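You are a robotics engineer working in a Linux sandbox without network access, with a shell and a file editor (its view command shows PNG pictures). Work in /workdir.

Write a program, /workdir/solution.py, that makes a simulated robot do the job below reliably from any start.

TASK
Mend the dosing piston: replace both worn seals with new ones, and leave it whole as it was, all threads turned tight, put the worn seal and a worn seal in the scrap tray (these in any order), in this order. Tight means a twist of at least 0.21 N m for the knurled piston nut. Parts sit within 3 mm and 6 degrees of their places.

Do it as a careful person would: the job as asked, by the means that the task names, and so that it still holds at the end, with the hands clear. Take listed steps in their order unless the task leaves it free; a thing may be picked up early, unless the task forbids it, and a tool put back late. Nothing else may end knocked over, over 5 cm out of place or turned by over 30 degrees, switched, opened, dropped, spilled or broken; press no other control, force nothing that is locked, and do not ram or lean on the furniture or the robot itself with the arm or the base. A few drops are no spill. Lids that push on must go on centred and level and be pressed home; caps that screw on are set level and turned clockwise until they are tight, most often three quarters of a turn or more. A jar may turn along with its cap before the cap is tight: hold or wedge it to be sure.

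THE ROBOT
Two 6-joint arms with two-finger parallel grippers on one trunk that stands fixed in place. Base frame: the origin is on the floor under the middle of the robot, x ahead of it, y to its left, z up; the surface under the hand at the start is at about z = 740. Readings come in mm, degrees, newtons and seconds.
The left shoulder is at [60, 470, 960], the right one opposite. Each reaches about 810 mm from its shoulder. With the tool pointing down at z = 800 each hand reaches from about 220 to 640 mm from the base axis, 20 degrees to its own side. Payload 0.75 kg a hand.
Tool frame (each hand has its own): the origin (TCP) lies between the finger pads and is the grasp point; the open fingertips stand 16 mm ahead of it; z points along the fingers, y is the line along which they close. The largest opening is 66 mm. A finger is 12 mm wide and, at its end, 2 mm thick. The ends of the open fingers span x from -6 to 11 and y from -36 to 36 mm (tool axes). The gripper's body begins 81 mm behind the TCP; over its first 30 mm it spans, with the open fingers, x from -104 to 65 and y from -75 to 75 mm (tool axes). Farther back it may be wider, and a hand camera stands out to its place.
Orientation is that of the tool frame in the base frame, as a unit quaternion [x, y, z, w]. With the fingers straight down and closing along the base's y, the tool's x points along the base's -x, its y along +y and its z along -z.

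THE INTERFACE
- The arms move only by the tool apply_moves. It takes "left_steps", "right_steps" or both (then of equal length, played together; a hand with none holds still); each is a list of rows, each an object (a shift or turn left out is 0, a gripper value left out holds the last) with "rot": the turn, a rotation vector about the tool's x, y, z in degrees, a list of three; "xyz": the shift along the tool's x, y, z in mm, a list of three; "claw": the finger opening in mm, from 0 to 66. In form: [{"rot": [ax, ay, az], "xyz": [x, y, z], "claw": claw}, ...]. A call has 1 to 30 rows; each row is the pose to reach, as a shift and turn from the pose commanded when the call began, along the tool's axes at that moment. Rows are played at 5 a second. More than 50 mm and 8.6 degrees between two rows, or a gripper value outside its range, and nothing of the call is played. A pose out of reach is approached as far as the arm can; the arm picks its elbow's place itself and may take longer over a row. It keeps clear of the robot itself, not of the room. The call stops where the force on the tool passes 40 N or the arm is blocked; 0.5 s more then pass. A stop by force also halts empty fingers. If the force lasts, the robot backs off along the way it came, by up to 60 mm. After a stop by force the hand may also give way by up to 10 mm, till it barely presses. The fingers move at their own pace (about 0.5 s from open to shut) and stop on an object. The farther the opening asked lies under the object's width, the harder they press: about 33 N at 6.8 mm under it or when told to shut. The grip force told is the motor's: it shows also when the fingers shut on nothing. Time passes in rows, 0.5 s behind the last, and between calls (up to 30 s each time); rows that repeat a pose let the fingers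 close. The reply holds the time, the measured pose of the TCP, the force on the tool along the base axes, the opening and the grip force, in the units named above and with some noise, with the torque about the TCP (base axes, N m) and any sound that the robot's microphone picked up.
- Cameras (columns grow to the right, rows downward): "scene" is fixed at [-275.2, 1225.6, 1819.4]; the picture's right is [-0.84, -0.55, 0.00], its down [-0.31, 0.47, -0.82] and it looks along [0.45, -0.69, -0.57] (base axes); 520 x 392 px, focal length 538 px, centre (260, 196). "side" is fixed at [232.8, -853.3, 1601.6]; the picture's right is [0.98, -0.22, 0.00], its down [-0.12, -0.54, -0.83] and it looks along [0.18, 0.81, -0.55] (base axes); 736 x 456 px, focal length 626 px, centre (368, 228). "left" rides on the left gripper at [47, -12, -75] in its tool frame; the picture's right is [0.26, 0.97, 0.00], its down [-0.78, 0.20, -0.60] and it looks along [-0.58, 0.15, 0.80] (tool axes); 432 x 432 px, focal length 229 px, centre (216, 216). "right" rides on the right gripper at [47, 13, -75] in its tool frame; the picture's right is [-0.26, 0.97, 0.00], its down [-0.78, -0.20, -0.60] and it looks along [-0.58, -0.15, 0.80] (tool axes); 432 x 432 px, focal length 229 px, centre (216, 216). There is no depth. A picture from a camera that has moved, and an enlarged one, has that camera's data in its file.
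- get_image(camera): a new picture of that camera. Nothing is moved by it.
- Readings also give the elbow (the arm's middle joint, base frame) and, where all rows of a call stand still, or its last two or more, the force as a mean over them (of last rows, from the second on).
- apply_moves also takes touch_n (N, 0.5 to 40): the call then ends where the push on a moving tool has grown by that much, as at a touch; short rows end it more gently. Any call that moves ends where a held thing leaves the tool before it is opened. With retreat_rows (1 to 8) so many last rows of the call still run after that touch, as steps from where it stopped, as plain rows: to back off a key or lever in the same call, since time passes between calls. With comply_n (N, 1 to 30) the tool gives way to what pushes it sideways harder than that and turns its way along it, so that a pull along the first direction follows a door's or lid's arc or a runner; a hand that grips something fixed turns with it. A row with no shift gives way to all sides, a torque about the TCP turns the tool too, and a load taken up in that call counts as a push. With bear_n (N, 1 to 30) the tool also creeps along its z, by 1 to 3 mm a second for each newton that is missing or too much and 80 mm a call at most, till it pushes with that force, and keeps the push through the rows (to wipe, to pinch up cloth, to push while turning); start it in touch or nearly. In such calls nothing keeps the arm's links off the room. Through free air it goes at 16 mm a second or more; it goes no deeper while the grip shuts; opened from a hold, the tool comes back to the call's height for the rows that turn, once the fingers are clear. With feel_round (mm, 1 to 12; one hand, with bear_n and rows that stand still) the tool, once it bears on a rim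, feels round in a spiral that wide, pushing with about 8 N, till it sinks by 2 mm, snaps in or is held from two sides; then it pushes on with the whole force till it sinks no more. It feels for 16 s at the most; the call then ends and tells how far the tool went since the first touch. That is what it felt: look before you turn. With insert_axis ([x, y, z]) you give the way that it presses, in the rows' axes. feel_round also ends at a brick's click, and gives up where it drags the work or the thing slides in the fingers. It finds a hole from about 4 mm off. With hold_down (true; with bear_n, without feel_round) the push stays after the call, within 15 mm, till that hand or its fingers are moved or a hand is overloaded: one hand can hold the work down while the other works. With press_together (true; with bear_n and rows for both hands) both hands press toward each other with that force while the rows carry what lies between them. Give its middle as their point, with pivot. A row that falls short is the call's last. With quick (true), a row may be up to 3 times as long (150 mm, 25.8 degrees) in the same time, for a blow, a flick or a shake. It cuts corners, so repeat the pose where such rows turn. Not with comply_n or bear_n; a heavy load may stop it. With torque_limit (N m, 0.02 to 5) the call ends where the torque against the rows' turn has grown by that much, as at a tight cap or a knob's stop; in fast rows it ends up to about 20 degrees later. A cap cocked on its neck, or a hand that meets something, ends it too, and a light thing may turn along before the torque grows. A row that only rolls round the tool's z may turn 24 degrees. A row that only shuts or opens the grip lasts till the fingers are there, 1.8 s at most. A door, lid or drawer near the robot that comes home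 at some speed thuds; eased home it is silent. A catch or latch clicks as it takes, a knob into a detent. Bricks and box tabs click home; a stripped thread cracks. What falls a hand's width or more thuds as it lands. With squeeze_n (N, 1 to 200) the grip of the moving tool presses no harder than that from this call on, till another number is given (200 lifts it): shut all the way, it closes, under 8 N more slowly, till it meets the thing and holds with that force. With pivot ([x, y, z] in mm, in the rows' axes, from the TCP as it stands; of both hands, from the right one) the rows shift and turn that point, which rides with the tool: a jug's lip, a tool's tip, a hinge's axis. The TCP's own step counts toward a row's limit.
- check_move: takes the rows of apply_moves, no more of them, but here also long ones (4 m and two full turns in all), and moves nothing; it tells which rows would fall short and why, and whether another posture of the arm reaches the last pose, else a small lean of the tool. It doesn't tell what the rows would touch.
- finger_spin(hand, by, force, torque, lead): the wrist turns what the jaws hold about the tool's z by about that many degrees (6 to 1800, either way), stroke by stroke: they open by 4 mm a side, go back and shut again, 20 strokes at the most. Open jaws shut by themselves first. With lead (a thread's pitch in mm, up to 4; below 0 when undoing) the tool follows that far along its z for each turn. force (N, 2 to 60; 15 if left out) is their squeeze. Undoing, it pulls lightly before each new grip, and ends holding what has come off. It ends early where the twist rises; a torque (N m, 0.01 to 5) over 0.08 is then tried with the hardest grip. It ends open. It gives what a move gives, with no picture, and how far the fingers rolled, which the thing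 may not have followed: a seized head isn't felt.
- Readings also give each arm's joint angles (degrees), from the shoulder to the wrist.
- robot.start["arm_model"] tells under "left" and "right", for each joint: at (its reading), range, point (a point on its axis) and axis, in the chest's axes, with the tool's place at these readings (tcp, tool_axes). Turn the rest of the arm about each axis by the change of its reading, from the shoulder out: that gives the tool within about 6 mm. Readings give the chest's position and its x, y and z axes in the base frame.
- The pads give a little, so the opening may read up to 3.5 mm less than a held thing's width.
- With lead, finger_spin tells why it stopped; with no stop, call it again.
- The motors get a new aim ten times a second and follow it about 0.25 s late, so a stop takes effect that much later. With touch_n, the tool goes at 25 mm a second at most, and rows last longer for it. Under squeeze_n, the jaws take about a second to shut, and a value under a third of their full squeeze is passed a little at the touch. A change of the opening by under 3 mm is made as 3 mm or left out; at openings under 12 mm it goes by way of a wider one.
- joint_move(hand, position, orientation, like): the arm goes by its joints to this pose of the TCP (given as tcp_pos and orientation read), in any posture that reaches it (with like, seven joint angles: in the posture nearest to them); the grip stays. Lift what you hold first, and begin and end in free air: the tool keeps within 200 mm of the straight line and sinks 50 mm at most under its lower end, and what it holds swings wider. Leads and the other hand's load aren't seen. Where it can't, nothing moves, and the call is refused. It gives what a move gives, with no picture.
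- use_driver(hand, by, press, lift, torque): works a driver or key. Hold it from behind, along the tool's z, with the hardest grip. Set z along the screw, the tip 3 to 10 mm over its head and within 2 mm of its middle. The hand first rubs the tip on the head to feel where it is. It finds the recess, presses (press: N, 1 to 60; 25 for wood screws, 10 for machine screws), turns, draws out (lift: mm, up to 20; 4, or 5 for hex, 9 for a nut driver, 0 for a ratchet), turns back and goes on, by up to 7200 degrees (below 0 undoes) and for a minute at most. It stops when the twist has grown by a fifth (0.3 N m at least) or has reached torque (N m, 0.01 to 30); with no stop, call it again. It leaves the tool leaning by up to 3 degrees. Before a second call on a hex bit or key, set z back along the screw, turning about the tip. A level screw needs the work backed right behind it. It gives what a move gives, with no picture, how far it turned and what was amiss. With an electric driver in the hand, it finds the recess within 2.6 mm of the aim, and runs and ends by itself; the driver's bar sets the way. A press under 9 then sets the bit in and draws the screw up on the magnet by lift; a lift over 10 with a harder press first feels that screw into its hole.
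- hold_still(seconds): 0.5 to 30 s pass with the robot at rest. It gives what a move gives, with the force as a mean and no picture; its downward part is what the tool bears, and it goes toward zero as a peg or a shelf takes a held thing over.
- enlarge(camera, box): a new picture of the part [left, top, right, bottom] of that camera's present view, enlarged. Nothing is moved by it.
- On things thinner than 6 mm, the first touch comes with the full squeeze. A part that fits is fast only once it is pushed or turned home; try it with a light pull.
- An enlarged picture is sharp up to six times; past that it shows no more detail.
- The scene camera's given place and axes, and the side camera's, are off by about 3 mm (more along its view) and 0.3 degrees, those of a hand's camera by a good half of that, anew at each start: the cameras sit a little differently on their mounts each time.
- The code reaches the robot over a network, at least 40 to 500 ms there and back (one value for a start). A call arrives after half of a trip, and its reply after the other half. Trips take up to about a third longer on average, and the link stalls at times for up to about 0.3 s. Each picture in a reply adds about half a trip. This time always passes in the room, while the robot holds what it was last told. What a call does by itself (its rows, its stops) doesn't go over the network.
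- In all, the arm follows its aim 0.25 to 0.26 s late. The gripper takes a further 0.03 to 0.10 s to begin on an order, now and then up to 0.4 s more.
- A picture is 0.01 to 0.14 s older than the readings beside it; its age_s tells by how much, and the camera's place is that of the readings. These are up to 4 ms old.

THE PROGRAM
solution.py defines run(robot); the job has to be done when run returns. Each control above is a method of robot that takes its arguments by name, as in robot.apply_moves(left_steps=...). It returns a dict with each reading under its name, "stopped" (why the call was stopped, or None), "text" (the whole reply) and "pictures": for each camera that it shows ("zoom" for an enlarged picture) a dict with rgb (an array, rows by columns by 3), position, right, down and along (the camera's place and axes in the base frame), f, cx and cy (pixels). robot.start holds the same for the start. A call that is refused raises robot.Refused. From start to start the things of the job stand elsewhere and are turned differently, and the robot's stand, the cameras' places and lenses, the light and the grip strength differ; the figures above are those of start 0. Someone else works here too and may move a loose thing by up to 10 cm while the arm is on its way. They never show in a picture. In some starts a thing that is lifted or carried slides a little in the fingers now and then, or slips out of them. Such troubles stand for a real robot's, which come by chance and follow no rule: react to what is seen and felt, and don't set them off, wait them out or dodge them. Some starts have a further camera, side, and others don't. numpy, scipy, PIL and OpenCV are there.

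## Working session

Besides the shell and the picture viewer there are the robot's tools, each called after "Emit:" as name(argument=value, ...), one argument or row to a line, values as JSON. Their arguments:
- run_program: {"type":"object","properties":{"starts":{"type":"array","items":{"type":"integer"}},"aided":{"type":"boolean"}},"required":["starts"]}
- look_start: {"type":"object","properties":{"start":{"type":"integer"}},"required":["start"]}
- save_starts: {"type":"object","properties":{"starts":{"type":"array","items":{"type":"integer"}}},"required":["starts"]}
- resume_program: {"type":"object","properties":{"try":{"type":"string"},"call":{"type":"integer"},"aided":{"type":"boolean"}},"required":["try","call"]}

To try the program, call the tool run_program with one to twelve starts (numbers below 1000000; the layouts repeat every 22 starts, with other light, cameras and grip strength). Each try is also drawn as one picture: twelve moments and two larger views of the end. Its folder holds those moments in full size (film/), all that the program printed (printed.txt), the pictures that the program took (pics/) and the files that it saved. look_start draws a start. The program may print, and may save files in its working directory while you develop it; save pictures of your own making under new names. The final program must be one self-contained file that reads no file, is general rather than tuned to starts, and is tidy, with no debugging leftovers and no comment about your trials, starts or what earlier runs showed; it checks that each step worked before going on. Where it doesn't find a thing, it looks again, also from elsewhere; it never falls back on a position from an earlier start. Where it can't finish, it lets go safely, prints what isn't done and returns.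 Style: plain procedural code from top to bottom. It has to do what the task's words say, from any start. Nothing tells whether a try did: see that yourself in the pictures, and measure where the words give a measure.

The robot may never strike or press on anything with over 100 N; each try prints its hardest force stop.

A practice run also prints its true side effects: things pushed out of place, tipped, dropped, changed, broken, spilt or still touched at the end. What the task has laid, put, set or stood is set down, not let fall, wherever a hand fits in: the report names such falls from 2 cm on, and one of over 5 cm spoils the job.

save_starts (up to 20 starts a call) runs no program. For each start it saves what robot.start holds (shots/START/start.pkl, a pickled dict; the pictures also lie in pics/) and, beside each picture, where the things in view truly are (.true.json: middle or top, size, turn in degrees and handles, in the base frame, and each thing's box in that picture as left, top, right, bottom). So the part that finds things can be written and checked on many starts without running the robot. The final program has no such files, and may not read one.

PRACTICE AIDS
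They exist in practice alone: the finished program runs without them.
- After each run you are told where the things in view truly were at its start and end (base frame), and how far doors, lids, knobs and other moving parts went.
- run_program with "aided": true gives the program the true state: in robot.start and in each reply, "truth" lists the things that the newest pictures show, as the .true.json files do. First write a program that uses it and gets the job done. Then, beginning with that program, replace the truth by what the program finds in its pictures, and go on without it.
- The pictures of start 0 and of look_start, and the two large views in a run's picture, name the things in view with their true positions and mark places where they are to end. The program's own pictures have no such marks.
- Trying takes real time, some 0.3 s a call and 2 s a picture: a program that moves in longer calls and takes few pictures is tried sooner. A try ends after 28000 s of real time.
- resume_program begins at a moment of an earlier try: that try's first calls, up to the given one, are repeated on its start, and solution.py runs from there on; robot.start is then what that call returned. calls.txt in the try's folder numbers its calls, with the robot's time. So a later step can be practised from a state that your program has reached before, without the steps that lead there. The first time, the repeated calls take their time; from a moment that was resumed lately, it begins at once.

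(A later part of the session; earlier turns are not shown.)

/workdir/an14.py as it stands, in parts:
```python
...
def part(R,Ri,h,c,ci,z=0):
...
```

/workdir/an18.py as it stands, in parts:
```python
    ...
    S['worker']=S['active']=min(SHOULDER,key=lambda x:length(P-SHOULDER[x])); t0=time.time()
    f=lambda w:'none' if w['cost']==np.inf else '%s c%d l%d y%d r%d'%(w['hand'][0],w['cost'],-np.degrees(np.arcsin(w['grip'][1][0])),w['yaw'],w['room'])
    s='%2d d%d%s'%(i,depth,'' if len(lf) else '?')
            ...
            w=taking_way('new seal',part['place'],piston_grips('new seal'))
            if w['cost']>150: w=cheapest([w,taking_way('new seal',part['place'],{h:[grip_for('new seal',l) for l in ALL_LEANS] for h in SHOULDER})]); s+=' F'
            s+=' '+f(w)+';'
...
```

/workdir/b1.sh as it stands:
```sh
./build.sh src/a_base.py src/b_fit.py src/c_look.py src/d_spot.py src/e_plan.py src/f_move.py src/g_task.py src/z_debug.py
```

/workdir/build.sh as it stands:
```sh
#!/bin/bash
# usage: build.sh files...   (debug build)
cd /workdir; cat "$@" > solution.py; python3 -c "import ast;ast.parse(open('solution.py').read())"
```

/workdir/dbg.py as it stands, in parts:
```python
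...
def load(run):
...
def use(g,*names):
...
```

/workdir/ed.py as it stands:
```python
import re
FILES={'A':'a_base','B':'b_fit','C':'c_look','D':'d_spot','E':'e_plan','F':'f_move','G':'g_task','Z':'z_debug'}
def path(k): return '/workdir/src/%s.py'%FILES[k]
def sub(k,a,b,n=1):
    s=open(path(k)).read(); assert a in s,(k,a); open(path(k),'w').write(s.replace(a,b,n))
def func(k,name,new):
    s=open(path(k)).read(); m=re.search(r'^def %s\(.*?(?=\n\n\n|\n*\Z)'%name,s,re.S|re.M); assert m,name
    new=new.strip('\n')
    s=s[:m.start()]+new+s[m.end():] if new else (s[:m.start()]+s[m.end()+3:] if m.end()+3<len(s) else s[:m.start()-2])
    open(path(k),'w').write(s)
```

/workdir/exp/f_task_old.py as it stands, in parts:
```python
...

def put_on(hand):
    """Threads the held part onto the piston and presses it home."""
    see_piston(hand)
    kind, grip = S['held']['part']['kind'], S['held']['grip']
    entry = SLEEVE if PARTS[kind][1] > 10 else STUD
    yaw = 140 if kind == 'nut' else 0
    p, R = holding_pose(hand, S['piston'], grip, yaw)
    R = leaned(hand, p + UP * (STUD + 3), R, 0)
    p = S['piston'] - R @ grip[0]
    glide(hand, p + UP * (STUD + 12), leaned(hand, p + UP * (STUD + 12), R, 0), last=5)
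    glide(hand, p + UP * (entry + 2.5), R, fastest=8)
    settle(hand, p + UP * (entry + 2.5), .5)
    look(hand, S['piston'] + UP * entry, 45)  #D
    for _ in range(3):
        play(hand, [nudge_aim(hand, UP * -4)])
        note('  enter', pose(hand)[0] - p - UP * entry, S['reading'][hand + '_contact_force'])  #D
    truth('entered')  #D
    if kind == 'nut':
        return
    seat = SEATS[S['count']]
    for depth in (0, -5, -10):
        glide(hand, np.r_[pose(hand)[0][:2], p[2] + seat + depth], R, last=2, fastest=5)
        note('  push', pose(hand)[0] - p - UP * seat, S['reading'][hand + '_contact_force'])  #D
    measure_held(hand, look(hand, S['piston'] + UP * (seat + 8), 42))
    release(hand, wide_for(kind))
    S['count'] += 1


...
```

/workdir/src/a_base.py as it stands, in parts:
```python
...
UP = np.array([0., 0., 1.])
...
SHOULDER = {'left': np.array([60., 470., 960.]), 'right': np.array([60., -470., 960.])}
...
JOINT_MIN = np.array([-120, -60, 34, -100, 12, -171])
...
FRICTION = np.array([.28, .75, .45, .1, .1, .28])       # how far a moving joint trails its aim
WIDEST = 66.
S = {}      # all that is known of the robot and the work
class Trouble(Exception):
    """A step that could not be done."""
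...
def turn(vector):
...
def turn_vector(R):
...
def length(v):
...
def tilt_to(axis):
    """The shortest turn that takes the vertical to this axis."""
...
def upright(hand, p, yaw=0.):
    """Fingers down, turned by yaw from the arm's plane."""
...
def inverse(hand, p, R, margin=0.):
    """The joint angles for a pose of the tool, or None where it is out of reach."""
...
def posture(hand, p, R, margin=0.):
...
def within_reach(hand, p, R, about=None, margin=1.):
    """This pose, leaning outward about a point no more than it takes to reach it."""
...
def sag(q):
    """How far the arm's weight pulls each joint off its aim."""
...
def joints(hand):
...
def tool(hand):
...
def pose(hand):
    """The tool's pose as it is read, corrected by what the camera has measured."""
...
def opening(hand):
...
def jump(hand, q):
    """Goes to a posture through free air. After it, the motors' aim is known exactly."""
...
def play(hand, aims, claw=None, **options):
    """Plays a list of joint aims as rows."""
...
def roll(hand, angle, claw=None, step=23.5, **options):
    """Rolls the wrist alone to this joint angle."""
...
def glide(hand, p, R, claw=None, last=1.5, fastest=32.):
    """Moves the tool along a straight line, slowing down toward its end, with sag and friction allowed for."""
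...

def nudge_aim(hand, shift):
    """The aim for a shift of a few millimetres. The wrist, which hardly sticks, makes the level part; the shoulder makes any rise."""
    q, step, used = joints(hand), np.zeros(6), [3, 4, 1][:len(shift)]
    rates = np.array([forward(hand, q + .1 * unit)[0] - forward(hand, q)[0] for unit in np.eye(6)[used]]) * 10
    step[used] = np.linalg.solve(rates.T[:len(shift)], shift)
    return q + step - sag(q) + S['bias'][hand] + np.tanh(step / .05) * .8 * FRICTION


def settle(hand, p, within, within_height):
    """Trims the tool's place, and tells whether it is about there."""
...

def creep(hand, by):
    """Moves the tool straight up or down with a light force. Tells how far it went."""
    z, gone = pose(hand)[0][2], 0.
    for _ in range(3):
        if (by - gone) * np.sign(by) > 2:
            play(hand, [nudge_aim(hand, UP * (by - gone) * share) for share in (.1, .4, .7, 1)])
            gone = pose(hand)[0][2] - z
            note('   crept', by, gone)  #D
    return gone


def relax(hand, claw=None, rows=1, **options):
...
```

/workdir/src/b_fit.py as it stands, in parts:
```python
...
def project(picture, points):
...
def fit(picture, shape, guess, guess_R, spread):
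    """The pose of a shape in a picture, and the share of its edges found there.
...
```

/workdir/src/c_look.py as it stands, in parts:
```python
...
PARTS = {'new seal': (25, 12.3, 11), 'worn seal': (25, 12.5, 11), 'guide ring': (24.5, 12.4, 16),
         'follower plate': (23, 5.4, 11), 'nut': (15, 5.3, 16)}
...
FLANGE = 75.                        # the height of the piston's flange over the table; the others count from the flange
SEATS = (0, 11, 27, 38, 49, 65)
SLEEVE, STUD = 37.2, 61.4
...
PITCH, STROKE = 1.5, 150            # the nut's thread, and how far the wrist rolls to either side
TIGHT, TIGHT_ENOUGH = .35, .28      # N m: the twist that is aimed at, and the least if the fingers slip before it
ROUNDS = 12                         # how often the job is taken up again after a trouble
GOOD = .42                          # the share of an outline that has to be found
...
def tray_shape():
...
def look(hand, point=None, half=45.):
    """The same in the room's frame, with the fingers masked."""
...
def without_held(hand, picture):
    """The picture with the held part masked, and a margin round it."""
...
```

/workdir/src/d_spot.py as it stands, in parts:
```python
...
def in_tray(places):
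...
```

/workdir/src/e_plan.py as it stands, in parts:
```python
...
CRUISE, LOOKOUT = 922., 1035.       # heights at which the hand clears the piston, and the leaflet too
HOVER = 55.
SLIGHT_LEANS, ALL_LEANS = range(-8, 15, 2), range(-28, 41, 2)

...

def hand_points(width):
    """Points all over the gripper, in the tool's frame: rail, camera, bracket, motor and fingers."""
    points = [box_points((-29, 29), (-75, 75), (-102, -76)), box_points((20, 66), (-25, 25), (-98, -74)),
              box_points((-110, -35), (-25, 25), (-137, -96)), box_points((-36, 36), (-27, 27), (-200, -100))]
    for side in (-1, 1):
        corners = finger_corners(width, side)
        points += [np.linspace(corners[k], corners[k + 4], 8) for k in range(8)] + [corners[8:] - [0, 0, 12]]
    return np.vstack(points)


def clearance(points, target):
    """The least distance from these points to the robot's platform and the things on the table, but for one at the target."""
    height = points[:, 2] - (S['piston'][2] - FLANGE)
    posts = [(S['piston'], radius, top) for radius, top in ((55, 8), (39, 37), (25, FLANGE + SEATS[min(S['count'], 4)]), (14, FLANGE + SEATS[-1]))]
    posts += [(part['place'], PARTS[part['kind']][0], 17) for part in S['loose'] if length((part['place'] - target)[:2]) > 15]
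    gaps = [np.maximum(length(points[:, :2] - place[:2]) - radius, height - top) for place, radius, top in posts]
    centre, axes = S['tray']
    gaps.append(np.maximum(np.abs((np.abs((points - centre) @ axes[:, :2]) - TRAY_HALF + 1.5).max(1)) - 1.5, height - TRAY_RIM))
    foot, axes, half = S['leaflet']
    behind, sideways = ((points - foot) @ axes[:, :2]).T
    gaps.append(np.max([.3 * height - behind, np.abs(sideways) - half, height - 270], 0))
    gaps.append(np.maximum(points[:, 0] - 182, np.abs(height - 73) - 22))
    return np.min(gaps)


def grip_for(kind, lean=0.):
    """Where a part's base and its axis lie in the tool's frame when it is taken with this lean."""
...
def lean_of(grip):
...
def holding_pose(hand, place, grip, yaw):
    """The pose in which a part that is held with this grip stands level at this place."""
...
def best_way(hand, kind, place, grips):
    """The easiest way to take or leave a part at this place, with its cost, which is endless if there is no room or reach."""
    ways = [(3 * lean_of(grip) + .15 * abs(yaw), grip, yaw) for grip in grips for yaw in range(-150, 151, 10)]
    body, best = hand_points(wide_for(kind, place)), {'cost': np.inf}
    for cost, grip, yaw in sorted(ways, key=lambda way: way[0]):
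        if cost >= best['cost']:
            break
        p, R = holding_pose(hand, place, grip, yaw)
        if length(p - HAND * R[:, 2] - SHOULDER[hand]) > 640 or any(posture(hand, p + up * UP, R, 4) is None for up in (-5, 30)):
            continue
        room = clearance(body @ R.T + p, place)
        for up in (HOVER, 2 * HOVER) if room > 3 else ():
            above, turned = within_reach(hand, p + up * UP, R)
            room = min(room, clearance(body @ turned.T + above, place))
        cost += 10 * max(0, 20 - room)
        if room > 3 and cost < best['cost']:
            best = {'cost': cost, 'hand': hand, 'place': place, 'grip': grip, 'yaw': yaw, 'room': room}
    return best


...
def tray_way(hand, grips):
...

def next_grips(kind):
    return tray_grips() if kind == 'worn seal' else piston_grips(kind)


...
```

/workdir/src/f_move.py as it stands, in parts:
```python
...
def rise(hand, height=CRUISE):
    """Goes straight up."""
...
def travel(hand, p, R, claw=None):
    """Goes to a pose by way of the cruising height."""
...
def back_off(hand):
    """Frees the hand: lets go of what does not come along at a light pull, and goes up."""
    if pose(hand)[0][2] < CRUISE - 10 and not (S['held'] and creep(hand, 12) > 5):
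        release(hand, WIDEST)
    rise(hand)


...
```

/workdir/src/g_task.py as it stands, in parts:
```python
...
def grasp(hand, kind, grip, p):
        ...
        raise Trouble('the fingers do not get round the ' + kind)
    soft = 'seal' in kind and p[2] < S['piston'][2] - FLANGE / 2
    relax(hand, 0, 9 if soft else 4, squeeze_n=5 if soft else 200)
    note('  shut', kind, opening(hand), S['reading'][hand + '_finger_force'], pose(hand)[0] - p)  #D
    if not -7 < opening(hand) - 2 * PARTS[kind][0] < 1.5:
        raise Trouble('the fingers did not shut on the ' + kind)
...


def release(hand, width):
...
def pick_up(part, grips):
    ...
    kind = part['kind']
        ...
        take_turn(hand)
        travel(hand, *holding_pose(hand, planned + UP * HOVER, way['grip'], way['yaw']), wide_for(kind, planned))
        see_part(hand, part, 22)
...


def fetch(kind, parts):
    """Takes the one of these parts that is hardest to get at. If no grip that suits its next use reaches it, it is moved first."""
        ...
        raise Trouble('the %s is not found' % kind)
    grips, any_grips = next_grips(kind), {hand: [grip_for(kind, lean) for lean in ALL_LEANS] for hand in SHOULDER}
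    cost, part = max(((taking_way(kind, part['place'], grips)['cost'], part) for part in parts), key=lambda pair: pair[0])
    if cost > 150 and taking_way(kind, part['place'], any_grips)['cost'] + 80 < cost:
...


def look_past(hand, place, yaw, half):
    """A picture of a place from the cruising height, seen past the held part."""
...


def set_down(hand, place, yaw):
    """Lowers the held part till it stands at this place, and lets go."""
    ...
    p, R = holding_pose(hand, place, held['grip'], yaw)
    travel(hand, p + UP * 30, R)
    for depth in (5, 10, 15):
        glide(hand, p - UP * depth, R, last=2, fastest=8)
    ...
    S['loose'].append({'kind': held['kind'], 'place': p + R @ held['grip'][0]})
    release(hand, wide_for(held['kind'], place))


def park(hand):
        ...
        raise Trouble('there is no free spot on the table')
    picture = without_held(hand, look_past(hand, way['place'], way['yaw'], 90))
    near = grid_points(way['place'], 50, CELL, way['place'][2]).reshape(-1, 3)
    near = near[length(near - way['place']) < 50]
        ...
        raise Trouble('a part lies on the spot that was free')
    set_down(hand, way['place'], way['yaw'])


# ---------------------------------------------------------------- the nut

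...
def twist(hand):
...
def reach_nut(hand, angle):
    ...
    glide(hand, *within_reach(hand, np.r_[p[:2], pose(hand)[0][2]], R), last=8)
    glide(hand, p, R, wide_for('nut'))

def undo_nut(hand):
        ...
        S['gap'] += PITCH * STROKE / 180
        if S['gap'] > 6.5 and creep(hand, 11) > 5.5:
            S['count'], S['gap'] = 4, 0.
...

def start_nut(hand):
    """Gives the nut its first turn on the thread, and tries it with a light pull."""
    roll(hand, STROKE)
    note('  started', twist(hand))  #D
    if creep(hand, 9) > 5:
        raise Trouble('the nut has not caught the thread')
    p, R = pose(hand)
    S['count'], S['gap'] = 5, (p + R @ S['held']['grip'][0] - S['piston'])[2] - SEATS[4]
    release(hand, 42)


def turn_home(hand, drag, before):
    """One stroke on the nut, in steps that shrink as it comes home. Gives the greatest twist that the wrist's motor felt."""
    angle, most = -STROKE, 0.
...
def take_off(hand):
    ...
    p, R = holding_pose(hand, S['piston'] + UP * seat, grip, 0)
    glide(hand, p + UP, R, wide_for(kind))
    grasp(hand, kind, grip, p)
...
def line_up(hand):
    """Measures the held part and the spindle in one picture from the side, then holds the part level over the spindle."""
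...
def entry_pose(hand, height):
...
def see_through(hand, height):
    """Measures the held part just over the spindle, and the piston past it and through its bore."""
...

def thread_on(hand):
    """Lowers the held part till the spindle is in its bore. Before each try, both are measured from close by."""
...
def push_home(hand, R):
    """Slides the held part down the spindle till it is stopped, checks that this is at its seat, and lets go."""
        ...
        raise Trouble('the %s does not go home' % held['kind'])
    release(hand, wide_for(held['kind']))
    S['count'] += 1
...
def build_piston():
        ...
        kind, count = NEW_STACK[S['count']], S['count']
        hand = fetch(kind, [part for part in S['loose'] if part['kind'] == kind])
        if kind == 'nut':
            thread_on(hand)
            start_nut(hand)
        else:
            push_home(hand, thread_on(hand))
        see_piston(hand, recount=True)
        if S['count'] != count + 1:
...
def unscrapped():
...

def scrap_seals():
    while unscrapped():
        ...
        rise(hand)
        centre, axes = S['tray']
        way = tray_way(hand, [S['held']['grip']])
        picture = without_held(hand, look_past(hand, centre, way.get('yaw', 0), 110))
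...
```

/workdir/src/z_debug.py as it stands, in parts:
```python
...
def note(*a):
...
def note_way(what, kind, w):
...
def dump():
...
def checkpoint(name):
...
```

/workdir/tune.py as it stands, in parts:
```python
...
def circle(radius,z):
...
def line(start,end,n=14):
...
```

View /workdir/v/a.jpg

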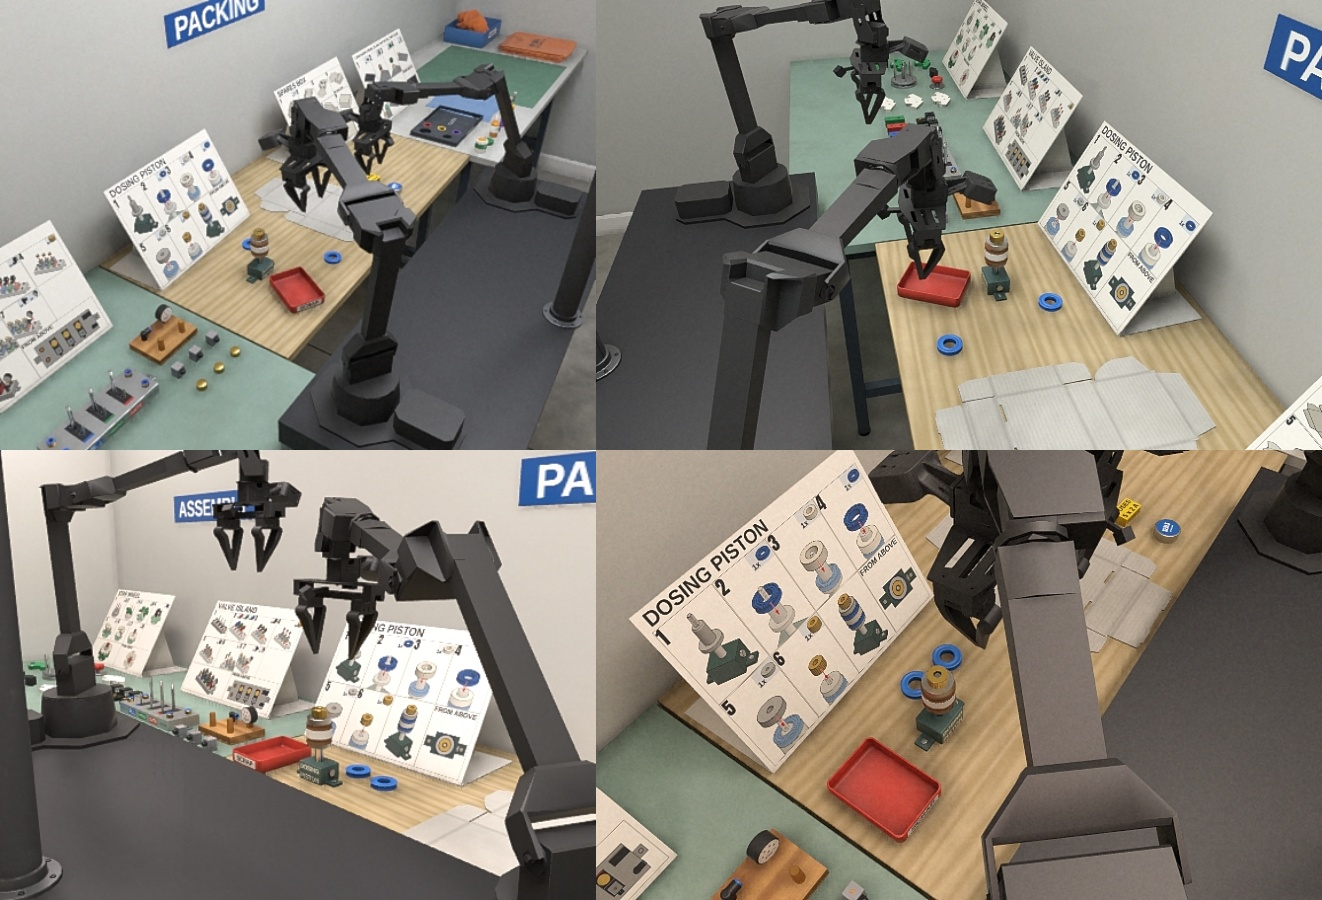

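```bash
cd /workdir && cat > p3.py <<'E'
from ed import *
func('A','creep','''
def creep(hand, by):
    """Moves the tool straight up or down with a light force, a little more where it sticks. Tells how far it went."""
    z, gone, way = pose(hand)[0][2], 0., np.sign(by)
    for extra in (0, 2, 4):
        if (by - gone) * way > 2.5:
            play(hand, [nudge_aim(hand, UP * (by - gone) * share, extra * way) for share in (.1, .4, .7, 1)])
            gone = pose(hand)[0][2] - z
            note('   crept', by, gone)  #D
    return gone
''')
sub('A',"def nudge_aim(hand, shift):","def nudge_aim(hand, shift, lift=0.):")
sub('A',"    return q + step - sag(q) + S['bias'][hand] + np.tanh(step / .05) * .8 * FRICTION","""    aim = q + step - sag(q) + S['bias'][hand] + np.tanh(step / .05) * .8 * FRICTION
    aim[1] += lift and lift / rates[2, 2]
    return aim""")
sub('G',"creep(hand, 11) > 5.5","creep(hand, 10) > FREE")
sub('F',"creep(hand, 12) > 5)","creep(hand, 10) > FREE)")
sub('C',"ROUNDS = 12 ","FREE = 2.5                          # a part that follows a light pull this far is free\nROUNDS = 12 ")
func('G','start_nut','''
def start_nut(hand):
    """Gives the nut its first turn on the thread, and tells whether it then holds against a light pull."""
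    roll(hand, STROKE)
    note('  started', twist(hand))  #D
    if creep(hand, 10) > FREE:
        glide(hand, pose(hand)[0] + UP * 8, pose(hand)[1])
        return False
    p, R = pose(hand)
    S['count'], S['gap'] = 5, (p + R @ S['held']['grip'][0] - S['piston'])[2] - SEATS[4]
    release(hand, 42)
    return True
''')
func('G','thread_on','''
def put_on(hand):
    """Puts the held part on the piston. Before each try, its bore and the spindle are measured from close by."""
    kind = S['held']['kind']
    height, depth = (SLEEVE, 5.2) if PARTS[kind][1] > 10 else (STUD, 1 if kind == 'nut' else 4)
    line_up(hand)
    for offset in ([0, 0], [0, 0], [1.2, 0], [-.6, 1], [-.6, -1]):
        glide(hand, *entry_pose(hand, height + 4), fastest=32 if kind == 'nut' else 8)
        see_through(hand, height)
        p, R = entry_pose(hand, height)
        if length(turn_vector(R @ pose(hand)[1].T)) > 2.5:
            glide(hand, p + UP * 4, R)
        settle(hand, p + np.r_[offset, 4], .5, 3.)
        creep(hand, p[2] - max(depth, 3) - 3.5 - pose(hand)[0][2])
        note('  entered', pose(hand)[0] - p)  #D
        if pose(hand)[0][2] > p[2] - depth:
            glide(hand, p + UP * 11, R, last=5)
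        elif kind != 'nut':
            return push_home(hand, R)
        elif start_nut(hand):
            return
    raise Trouble('the %s does not go onto the spindle' % kind)
''')
sub('G',"""        hand = fetch(kind, [part for part in S['loose'] if part['kind'] == kind])
        if kind == 'nut':
            thread_on(hand)
            start_nut(hand)
        else:
            push_home(hand, thread_on(hand))
""","""        hand = fetch(kind, [part for part in S['loose'] if part['kind'] == kind])
        put_on(hand)
""")
func('G','scrap_seals','''
def see_tray(hand):
    """Measures the tray's rim, seen past the held part."""
    centre, axes = S['tray']
    place, turned, quality = fit(without_held(hand, look(hand)), tray_shape(), centre, axes, [14, 14, 3, .5, .5, 6])
    note('  tray rim', place - centre, turn_vector(turned @ axes.T), quality)  #D
    if quality < GOOD:
        raise Trouble('the tray is not where it was')
    S['tray'] = np.r_[place[:2], centre[2]], tilt_to(turned[:, 2]).T @ turned


def scrap_seals():
    while unscrapped():
        checkpoint('scrap')  #D
        hand = fetch('worn seal', unscrapped())
        grip = S['held']['grip']
        rise(hand)
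        look_past(hand, S['tray'][0], tray_way(hand, [grip]).get('yaw', 0))
        see_tray(hand)
        way = tray_way(hand, [grip])
        note_way('tray', 'worn seal', way)  #D
        if way['cost'] == np.inf:
            raise Trouble('there is no way into the tray')
        spot = (way['place'] - S['tray'][0]) @ S['tray'][1]
        travel(hand, *holding_pose(hand, way['place'] + UP * HOVER, grip, way['yaw']))
        see_tray(hand)
        set_down(hand, S['tray'][0] + S['tray'][1] @ spot, way['yaw'])
''')
func('G','look_past','''
def look_past(hand, place, yaw):
    """Goes to where the camera sees a place past the held part."""
    R = upright(hand, place, yaw)
    travel(hand, *within_reach(hand, np.r_[place[:2], CRUISE] - R[:, 0] * 30, R, place))
''')
sub('G',"""    picture = without_held(hand, look_past(hand, way['place'], way['yaw'], 90))
""","""    look_past(hand, way['place'], way['yaw'])
    picture = without_held(hand, look(hand, way['place'], 90))
""")
sub('G',"""    set_down(hand, way['place'], way['yaw'])


# ---------------------------------------------------------------- the nut""","""    travel(hand, *holding_pose(hand, way['place'] + UP * HOVER, held['grip'], way['yaw']))
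    set_down(hand, way['place'], way['yaw'])


# ---------------------------------------------------------------- the nut""")
sub('G',"    travel(hand, p + UP * 30, R)\n","    glide(hand, *within_reach(hand, p + UP * 30, R), last=3)\n")
sub('E',"ALL_LEANS = range(-8, 15, 2), range(-28, 41, 2)","ALL_LEANS = range(-8, 15, 2), range(-28, 53, 2)")
sub('E',"    centre, axes = S['tray']\n    gaps.append(","    gaps.append(np.where(length((points - target)[:, :2]) > 60, height, np.inf))\n    centre, axes = S['tray']\n    gaps.append(")
sub('E',"the robot's platform and the things on the table,","the robot's platform, the table and the things on it,")
E
python3 p3.py && bash b1.sh && python3 an18.py 0 3 5 15 17
```

```text
 0 d184 || l c0 l0 y0 r45; l c0 l0 y0 r45; || F none; F none; TRAY 10/0 l c146 l0 y0 r5, l c146 l0 y0 r5 0 3
 3 d158 || l c0 l0 y0 r32; l c0 l0 y0 r32; || F l c139 l28 y70 r15; F l c139 l28 y70 r15; TRAY 10/0 l c149 l0 y20 r5, l c149 l0 y20 r5 2 3
 5 d167 || l c5 l2 y0 r48; l c5 l2 y0 r48; || F l c150 l0 y70 r5; F l c164 l0 y-110 r5; TRAY 10/0 l c146 l0 y0 r5, l c146 l0 y0 r5 1 3
15 d182 || F l c116 l-14 y-150 r14; F l c172 l16 y30 r8; || l c24 l-4 y80 r20; l c42 l-8 y80 r19; TRAY 10/0 l c146 l0 y0 r5, l c149 l0 y20 r5 1 3
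17 d161 || l c30 l10 y0 r52; l c30 l10 y0 r52; || F l c171 l16 y30 r8; F l c183 l16 y30 r6; TRAY 10/0 l c146 l0 y0 r5, l c146 l0 y0 r5 0 3
```

```bash
cd /workdir && cat > an24.py <<'E'
from dbg import *
import sys
use(globals(),'a_base','b_fit','c_look','d_spot','e_plan')
LAY=pickle.load(open('lay.pkl','rb')); L=LAY[0]; P=L['P']
S.update(piston=P,count=0,tilt={h:np.eye(3) for h in SHOULDER},shift={h:np.zeros(3) for h in SHOULDER},loose=[],tray=L['tray'],leaflet=L['leaflet'])
place=np.array([639,78,740.]); body=hand_points(66)
for elbow in (34,22):
  JOINT_MIN[2]=elbow; print('elbow',elbow)
  for lean in list(range(-60,-29,6))+list(range(30,61,4)):
    row=''
    for yaw in range(-170,171,10):
        p,R=holding_pose('left',place,grip_for('new seal',lean),yaw)
        if posture('left',p-5*UP,R,4) is None: continue
        rooms=[clearance(body@R.T+p,place)]
        for up in (30,55,110):
            a,t=within_reach('left',p+up*UP,R); rooms.append(clearance(body@t.T+a,place))
        row+=' %d:%d/%d'%(yaw,rooms[0],min(rooms[1:]))
    if row: print(lean,row)
E
python3 an24.py
```

```text
elbow 34
-54  -160:-20/-7 -150:-21/-11 150:-20/-5 160:-29/-20
-48  -160:-14/-4 -150:-20/-9 150:-12/-1 160:-22/-17
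-42  -170:-12/-9 -160:-4/1 160:-21/-12 170:-22/-13
-36  -170:-11/-4 170:-23/-12
38  -10:-12/-1 0:-13/-2 10:-10/-1
42  -20:-17/-9 -10:-15/-7 0:-16/-7 10:-11/-5 20:-3/6
46  -20:-19/-11 -10:-18/-11 10:-14/-10 20:-6/2
50  -30:-12/0 -20:-20/-16 20:-12/-1 30:-18/-11
54  -30:-13/-1 -20:-24/-21 20:-15/-4 30:-20/-9
58  -30:-15/-6 -20:-27/-21 20:-18/-7 30:-22/-11
elbow 22
-54  -160:-20/-7 -150:-21/-11 150:-20/-5 160:-29/-20
-48  -160:-14/-4 -150:-20/-9 150:-12/-1 160:-22/-17
-42  -170:-12/-9 -160:-4/1 160:-21/-12 170:-22/-13
-36  -170:-11/-4 170:-23/-12
38  -10:-12/-1 0:-13/-2 10:-10/-1
42  -20:-17/-9 -10:-15/-7 0:-16/-7 10:-11/-5 20:-3/6
46  -20:-19/-11 -10:-18/-11 10:-14/-10 20:-6/2
50  -30:-12/0 -20:-20/-16 20:-12/-1 30:-18/-11
54  -30:-13/-1 -20:-24/-21 20:-15/-4 30:-20/-9
58  -30:-15/-6 -20:-27/-21 20:-18/-7 30:-22/-11
```

```bash
cd /workdir && cat >> an24.py <<'E'
print()
def parts(points):
    h=points[:,2]-740; r=length(points[:,:2]-P[:2]); out=[]
    for rad,lo,top in ((55,0,8),(39,0,37),(12,37,67),(23,67,75),(12,75,113),(5,113,137)):
        g=np.maximum(r-rad,np.maximum(h-top,lo-h)); out.append('%d%s'%(g.min(),body[g.argmin()].astype(int).tolist()))
    return ' '.join(out)
for lean,yaw in ((38,0),(38,10),(40,15),(42,20),(44,24),(46,26),(48,28),(-40,-165),(-42,-160),(-44,-156),(-48,-152)):
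    p,R=holding_pose('left',place,grip_for('new seal',lean),yaw)
    print(lean,yaw,[m for m in (0,2,4) if posture('left',p-5*UP,R,m) is not None],parts(body@R.T+p))
E
python3 an24.py | sed -n '/^$/,$p'; python3 - <<'E'
import cv2
im=cv2.imread('/workdir/shots/21/pics/000_scene.png'); a=cv2.resize(im[200:320,240:360],None,fx=5,fy=5,interpolation=cv2.INTER_CUBIC)
b=cv2.resize(im[50:200,130:280],(600,600),interpolation=cv2.INTER_CUBIC)
import numpy as np
cv2.imwrite('/workdir/v/a.jpg',np.hstack([a,b]))
E
```

```text
38 0 [0, 2, 4] 28[66, -25, -74] 0[66, -5, -74] 0[66, 15, -98] 4[54, 5, -98] -2[36, 16, -144] -4[36, 16, -155]
38 10 [0, 2, 4] 27[22, 36, -38] 0[66, 15, -74] 2[66, 25, -98] 4[54, 25, -98] 0[36, 27, -144] 6[36, 27, -144]
40 15 [0, 2, 4] 22[20, 53, -32] -3[66, 25, -74] 11[66, 25, -98] 4[29, 51, -102] 9[36, 27, -133] 16[36, 27, -133]
42 20 [0, 2, 4] 21[20, 36, -32] -3[66, 25, -74] 8[29, 63, -102] 0[29, 51, -102] 8[29, 63, -102] 26[25, 27, -133]
44 24 [0, 2, 4] 18[66, -5, -74] 2[66, 25, -82] 5[29, 63, -102] -2[29, 51, -102] 2[29, 63, -102] 25[5, 63, -102]
46 26 [0, 2, 4] 14[66, 5, -74] 4[29, 59, -55] 1[29, 63, -102] -1[29, 51, -102] 5[17, 75, -102] 27[5, 51, -102]
48 28 [0, 2, 4] 11[66, 15, -74] 2[29, 59, -55] -1[29, 75, -102] -1[17, 63, -102] 1[17, 75, -102] 22[-5, 75, -102]
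-40 -165 [0, 2, 4] 9[-110, -25, -96] -5[-88, -25, -96] 9[-29, -51, -102] 0[-29, -51, -102] 9[-25, -27, -144] 16[-5, -27, -166]
-42 -160 [0, 2, 4] 3[-110, -25, -96] 0[-77, -25, -96] 3[-29, -63, -102] -3[-29, -63, -102] 4[-29, -63, -102] 26[15, -27, -177]
-44 -156 [0, 2, 4] 6[-99, -25, -96] 2[-29, -59, -55] 0[-29, -75, -102] 0[-17, -63, -93] 4[-17, -63, -102] 28[5, -63, -102]
-48 -152 [0, 2, 4] 5[-88, -25, -96] -1[-29, -59, -55] -6[-29, -75, -102] -1[-17, -75, -102] 2[-5, -75, -102] 25[17, -75, -102]
```

View /workdir/v/a.jpg

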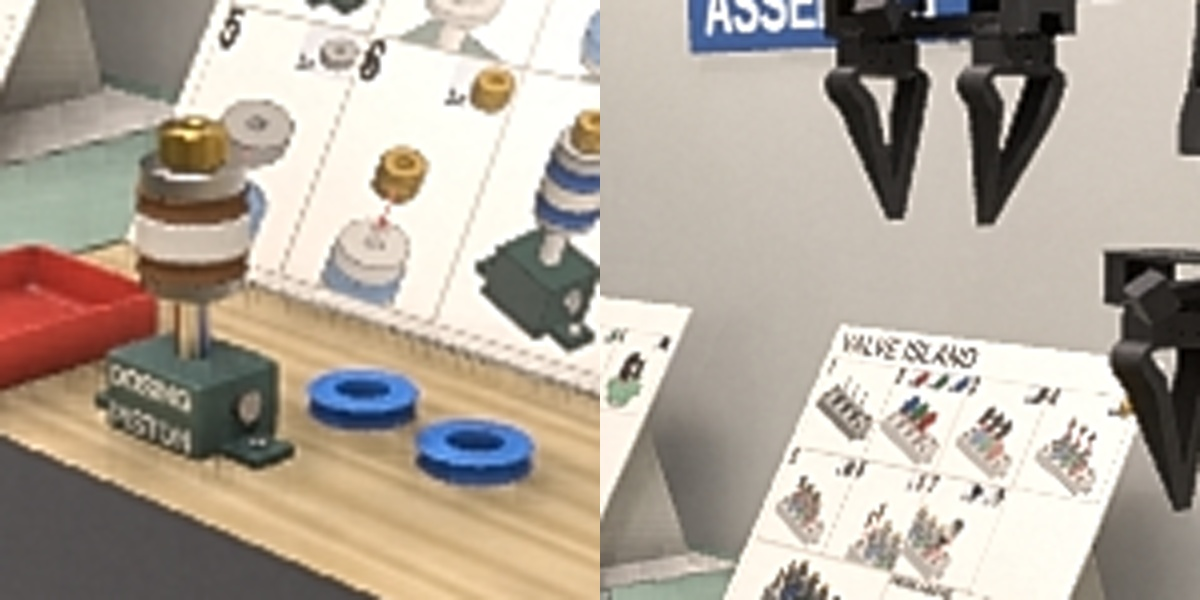

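```bash
cd /workdir && cat > p4.py <<'E'
from ed import *
func('E','grip_for','''
def grip_for(kind, lean=0., side=0):
    """Where a part's base and its axis lie in the tool's frame when it is taken with this lean: across it, or by its wall on one side."""
    (outer, bore, height), sine, cosine = PARTS[kind], np.sin(np.radians(lean)), np.cos(np.radians(lean))
    axis, pad = np.array([-sine, 0, -cosine]), np.array([1 if kind == 'nut' else 3.5, side * (outer + bore) / 2, 11.5])
    return pad - axis * (2.5 + .32 * height + 3 * abs(sine)) + abs(side) * 6 * sine * np.array([cosine, 0, -sine]), axis


def by_wall(grip):
    return abs(grip[0][1]) > 12
''')
func('E','wide_for','''
def wide_for(kind, grip, place):
    """The opening of the fingers before and after this grip on a part at this place."""
    return 33 if by_wall(grip) else min(56 if in_tray(place) else WIDEST, 2 * PARTS[kind][0] + 20)
''')
sub('E',"""    ways = [(3 * lean_of(grip) + .15 * abs(yaw), grip, yaw) for grip in grips for yaw in range(-150, 151, 10)]
    body, best = hand_points(wide_for(kind, place)), {'cost': np.inf}
""","""    ways = [(3 * lean_of(grip) + 90 * by_wall(grip) + .15 * abs(yaw), grip, yaw) for grip in grips for yaw in range(-150, 151, 10)]
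    best = {'cost': np.inf}
""")
sub('E',"""        room = clearance(body @ R.T + p, place)
        for up in (HOVER, 2 * HOVER) if""","""        body = hand_points(wide_for(kind, grip, place))
        room = clearance(body @ R.T + p, place)
        for up in (HOVER / 2, HOVER, 2 * HOVER) if""")
sub('E',"def hand_points(width):","@functools.cache\ndef hand_points(width):")
sub('A',"import cv2\n","import functools\n\nimport cv2\n")
sub('E',"""    posts = [(S['piston'], radius, top) for radius, top in ((55, 8), (39, 37), (25, FLANGE + SEATS[min(S['count'], 4)]), (14, FLANGE + SEATS[-1]))]
""","""    posts = [(55, 8), (39, 37), (25, FLANGE + SEATS[min(S['count'], 4)]), (12, FLANGE + SLEEVE), (15 if S['count'] == 5 else 5, FLANGE + SEATS[5])]
    posts = [(S['piston'], radius, top) for radius, top in posts]
""")
sub('G',"""    soft = 'seal' in kind and p[2] < S['piston'][2] - FLANGE / 2
""","""    soft = 'seal' in kind and p[2] < S['piston'][2] - FLANGE / 2
    outer, bore, _ = PARTS[kind]
""")
sub('G',"opening(hand) - 2 * PARTS[kind][0] < 1.5","opening(hand) - (outer - bore + 4 if by_wall(grip) else 2 * outer) < 1.5")
sub('G',"wide_for(kind, planned))","wide_for(kind, way['grip'], planned))")
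sub('G',"release(hand, wide_for(held['kind'], place))","release(hand, wide_for(held['kind'], held['grip'], place))")
sub('G',"glide(hand, p, R, wide_for('nut'))","glide(hand, p, R, 50)")
sub('G',"glide(hand, p + UP, R, wide_for(kind))","glide(hand, p + UP, R, WIDEST)")
sub('G',"release(hand, wide_for(held['kind']))","release(hand, WIDEST)")
sub('G',"""    grips, any_grips = next_grips(kind), {hand: [grip_for(kind, lean) for lean in ALL_LEANS] for hand in SHOULDER}
""","""    grips, any_grips = next_grips(kind), all_grips(kind)
""")
sub('E',"def next_grips(kind):",'''def all_grips(kind):
    sides = (0, -1, 1) if PARTS[kind][1] > 10 else (0,)
    return dict.fromkeys(SHOULDER, [grip_for(kind, lean, side) for side in sides for lean in ALL_LEANS])


def next_grips(kind):''')
sub('E',"range(-28, 53, 2)","range(-28, 45, 2)")
E
python3 p4.py && bash b1.sh && sed -i "s/{h:\[grip_for('new seal',l) for l in ALL_LEANS\] for h in SHOULDER}/all_grips('new seal')/; s/'%s c%d l%d y%d r%d'%(w\['hand'\]\[0\]/'%s c%d l%d y%d r%d'%(w['hand'][0]+'W'*int(by_wall(w['grip']))/" an18.py && python3 an18.py 0 3 5 8 15 17 21
```

```text
 0 d184 || l c0 l0 y0 r45; l c0 l0 y0 r45; || F none; F none; TRAY 10/0 l c146 l0 y0 r5, l c146 l0 y0 r5 1 3
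 3 d158 || l c0 l0 y0 r32; l c0 l0 y0 r32; || l c146 l-4 y-110 r8; F l c134 l26 y70 r15; TRAY 10/0 l c149 l0 y20 r5, l c149 l0 y20 r5 2 4
 5 d167 || l c5 l2 y0 r48; l c5 l2 y0 r48; || l c149 l0 y40 r5; F l c164 l0 y-110 r5; TRAY 10/0 l c146 l0 y0 r5, l c146 l0 y0 r5 2 4
 8 d136 || l c39 l-4 y-130 r19; l c91 l0 y10 r10; || l c110 l0 y60 r9; l c122 l8 y-120 r11; TRAY 10/0 l c147 l0 y10 r5, l c147 l0 y10 r5 1 4
15 d182 || F l c116 l-14 y-150 r14; F l c172 l16 y30 r8; || l c24 l-4 y80 r20; l c42 l-8 y80 r19; TRAY 10/0 l c146 l0 y0 r5, l c149 l0 y20 r5 1 4
17 d161 || l c30 l10 y0 r52; l c30 l10 y0 r52; || F l c171 l16 y30 r8; F l c183 l16 y30 r6; TRAY 10/0 l c146 l0 y0 r5, l c146 l0 y0 r5 1 3
21 d104 || F none; F none; || F none; F none; TRAY 10/0 l c146 l0 y0 r5, l c146 l0 y0 r5 6 4
```

```bash
cd /workdir && cat > an24.py <<'E'
from dbg import *
import sys
use(globals(),'a_base','b_fit','c_look','d_spot','e_plan')
LAY=pickle.load(open('lay.pkl','rb')); L=LAY[0]; P=L['P']
S.update(piston=P,count=0,tilt={h:np.eye(3) for h in SHOULDER},shift={h:np.zeros(3) for h in SHOULDER},loose=[],tray=L['tray'],leaflet=L['leaflet'])
place=np.array([639,78,740.]); body=hand_points(33)
def parts(points):
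    h=points[:,2]-740; r=length(points[:,:2]-P[:2]); out=[]
    for rad,lo,top in ((39,0,37),(25,0,75),(12,75,113),(5,113,137)):
        g=np.maximum(r-rad,np.maximum(h-top,lo-h)); out.append('%d%s'%(g.min(),body[g.argmin()].astype(int).tolist()))
    return ' '.join(out)
for side in (-1,1):
  for lean in (36,38,40,42,44):
    for yaw in range(-30,31,5):
        p,R=holding_pose('left',place,grip_for('new seal',lean,side),yaw)
        if posture('left',p-5*UP,R,4) is None: continue
        c=clearance(body@R.T+p,place)
        if c>-3: print(side,lean,yaw,int(c),parts(body@R.T+p))
E
python3 an24.py
```

```text
-1 38 25 0 0[66, 15, -74] 0[66, 25, -90] 10[25, 27, -144] 17[25, 27, -144]
1 38 5 0 0[66, 25, -74] 0[66, 25, -98] 6[36, 27, -155] 13[36, 27, -155]
1 40 10 0 0[66, 25, -74] 7[66, 25, -98] 17[36, 27, -144] 24[36, 27, -144]
1 42 10 -1 -1[66, 25, -82] 7[66, 25, -98] 17[25, 27, -155] 24[5, 27, -177]
1 42 15 3 4[66, 25, -90] 3[29, 63, -102] 16[29, 63, -102] 32[17, 63, -102]
1 44 10 -2 -2[66, 25, -82] 5[29, 51, -102] 17[15, 27, -155] 24[-5, 27, -177]
1 44 15 1 4[66, 25, -90] 1[29, 63, -102] 14[29, 63, -102] 32[17, 63, -102]
```

```bash
cd /workdir && cat > exp/handpic.py <<'E'
def run(robot):
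    S.update(robot=robot, reading=robot.start, aim={}, adrift={}, held=None, bias={h: np.zeros(6) for h in SHOULDER}, tilt={h: np.eye(3) for h in SHOULDER}, shift={h: np.zeros(3) for h in SHOULDER})
    import pickle
    out = []
    for h in SHOULDER: S['aim'][h] = joints(h)
    p = np.array([260, -470, 1100.]); jump('right', inverse('right', p, upright('right', p)))
    cam = robot.start['pictures']['scene']
    p = np.array([330, 200, 1000.])
    a0 = np.degrees(np.arctan2(*(cam['position'] - p)[1::-1]))
    for a in (0, 90, -90):
        R = turn([0, 0, a0 + a + 180]) @ turn([0, 180, 0])
        q = inverse('left', p, R)
        if q is None: print('no', a); continue
        jump('left', q)
        c = project(cam, p + UP * 70); r = 125 * cam['f'] / length(p - cam['position'])
        pic = robot.enlarge(camera='scene', box=[int(c[0] - r), int(c[1] - r), int(c[0] + r), int(c[1] + r)])['pictures']['zoom']
        out.append((pic, tool('left')))
    pickle.dump(out, open('hand.pkl', 'wb'))
E
./build.sh src/a_base.py src/b_fit.py src/z_debug.py exp/handpic.py
```

```text
(no output)
```

Emit:
run_program(
  starts=[21],
  aided=true,
)

```text
start 21: the program ran to its end; ended at 8 s after 5 calls; force stops 0; side effects: none; picture: runs/023_start21/film.png
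truly, at the start (base frame, mm): new seal middle [465.0, 128.0, 745.0], turned 179.0 degrees; guide ring middle [392.0, 163.0, 834.0], turned -90.0 degrees; new seal middle [454.0, 54.0, 745.0], turned 116.0 degrees; follower plate middle [392.0, 163.0, 858.0], turned -90.0 degrees; knurled piston nut middle [392.0, 163.0, 872.0], turned -90.0 degrees; worn seal middle [392.0, 163.0, 820.0], turned -90.0 degrees; worn seal middle [392.0, 163.0, 847.0], turned -90.0 degrees; scrap top [391.0, 302.0, 744.0], turned -91.0 degrees; white spares box left front ear middle [280.0, -115.0, 741.0], turned to -0.0 degrees (shut 90.0, open 0.0); white spares box left side middle [372.0, -115.0, 741.0], turned to -0.0 degrees (shut 90.0, open 0.0); white spares box left back ear middle [464.0, -116.0, 741.0], turned to 0.0 degrees (shut 90.0, open 0.0); white spares box front wall middle [280.0, -222.0, 741.0], turned to -0.0 degrees (shut 90.0, open 0.0); white spares box wall top middle [251.0, -222.0, 741.0], turned to -0.0 degrees (shut 90.0, open 0.0); white spares box inner wall middle [223.0, -222.0, 741.0], turned to -0.0 degrees (shut 90.0, open 0.0); white spares box middle [372.0, -222.0, 741.0], turned -90.0 degrees; white spares box back wall middle [465.0, -222.0, 741.0], turned to -0.0 degrees (shut 90.0, open 0.0)
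truly, at the end (base frame, mm): new seal middle [465.0, 128.0, 745.0], turned 179.0 degrees; guide ring middle [392.0, 163.0, 834.0], turned -90.0 degrees; new seal middle [454.0, 54.0, 745.0], turned 116.0 degrees; follower plate middle [392.0, 163.0, 858.0], turned -90.0 degrees; knurled piston nut middle [392.0, 163.0, 872.0], turned -90.0 degrees; worn seal middle [392.0, 163.0, 820.0], turned -90.0 degrees; worn seal middle [392.0, 163.0, 847.0], turned -90.0 degrees; scrap top [391.0, 302.0, 744.0], turned -91.0 degrees; scrap tray middle [391.0, 302.0, 754.0], turned -91.0 degrees; coil plug middle [327.0, 443.0, 754.0], turned -90.0 degrees; seal tin middle [272.0, -433.0, 750.0], turned -78.0 degrees; piston leaflet middle [646.0, 165.0, 873.0], turned -89.0 degrees; knurled coil nut middle [262.0, 443.0, 748.0], turned 90.0 degrees; bronze silencer middle [404.0, 467.0, 770.0], turned -90.0 degrees; fuse carton middle [362.0, -437.0, 750.0], turned -96.0 degrees; pressure gauge middle [460.0, 467.0, 778.0], turned -90.0 degrees
truly, parts that move: white spares box left front ear turns from 90 (shut) to 0 (open) degrees: -0 at the start, -0 to -0 on the way, -0 at the end; white spares box left side turns from 90 (shut) to 0 (open) degrees: -0 at the start, -0 to -0 on the way, -0 at the end; white spares box left back ear turns from 90 (shut) to 0 (open) degrees: 0 at the start, 0 to 0 on the way, 0 at the end; white spares box front wall turns from 90 (shut) to 0 (open) degrees: -0 at the start, -0 to -0 on the way, -0 at the end; white spares box wall top turns from 90 (shut) to 0 (open) degrees: -0 at the start, -0 to -0 on the way, -0 at the end; white spares box inner wall turns from 90 (shut) to 0 (open) degrees: -0 at the start, -0 to -0 on the way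, -0 at the end; white spares box back wall turns from 90 (shut) to 0 (open) degrees: -0 at the start, -0 to -0 on the way, -0 at the end; white spares box right front ear turns from 90 (shut) to 0 (open) degrees: -0 at the start, -0 to -0 on the way, -0 at the end
no 90
```

```bash
cd /workdir && bash b1.sh && cat > an25.py <<'E'
from dbg import *
use(globals(),'a_base','b_fit','c_look','d_spot','e_plan')
out=pickle.load(open('runs/023_start21/hand.pkl','rb')); ims=[]
boxes=[((-29, 29), (-75, 75), (-102, -76)),((20, 66), (-25, 25), (-98, -74)),((-110, -35), (-25, 25), (-137, -96)),((-36, 36), (-27, 27), (-200, -100))]
for pic,(p,R) in out:
    k=750/pic['rgb'].shape[0]; im=cv2.resize(pic['rgb'][:,:,::-1],None,fx=k,fy=k,interpolation=cv2.INTER_CUBIC); im=(255*(im/255.)**.6).astype(np.uint8)
    for b,col in zip(boxes,((0,255,0),(0,0,255),(255,0,0),(0,255,255))):
        c=np.array([[x,y,z] for x in b[0] for y in b[1] for z in b[2]]); px=((project(pic,c@R.T+p)+.5)*k).astype(int)
        for i in range(8):
            for j in (1,2,4):
                if not i&j: cv2.line(im,tuple(px[i]),tuple(px[i|j]),col,1)
    for q in ([47,-12,-75],[3.5,33,14.7],[3.5,-33,14.7]): cv2.circle(im,tuple(((project(pic,R@q+p)+.5)*k).astype(int)),4,(255,0,255),-1)
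    ims.append(im[:750,:750])
cv2.imwrite('v/a.jpg',np.hstack(ims))
E
python3 an25.py
```

```text
(no output)
```

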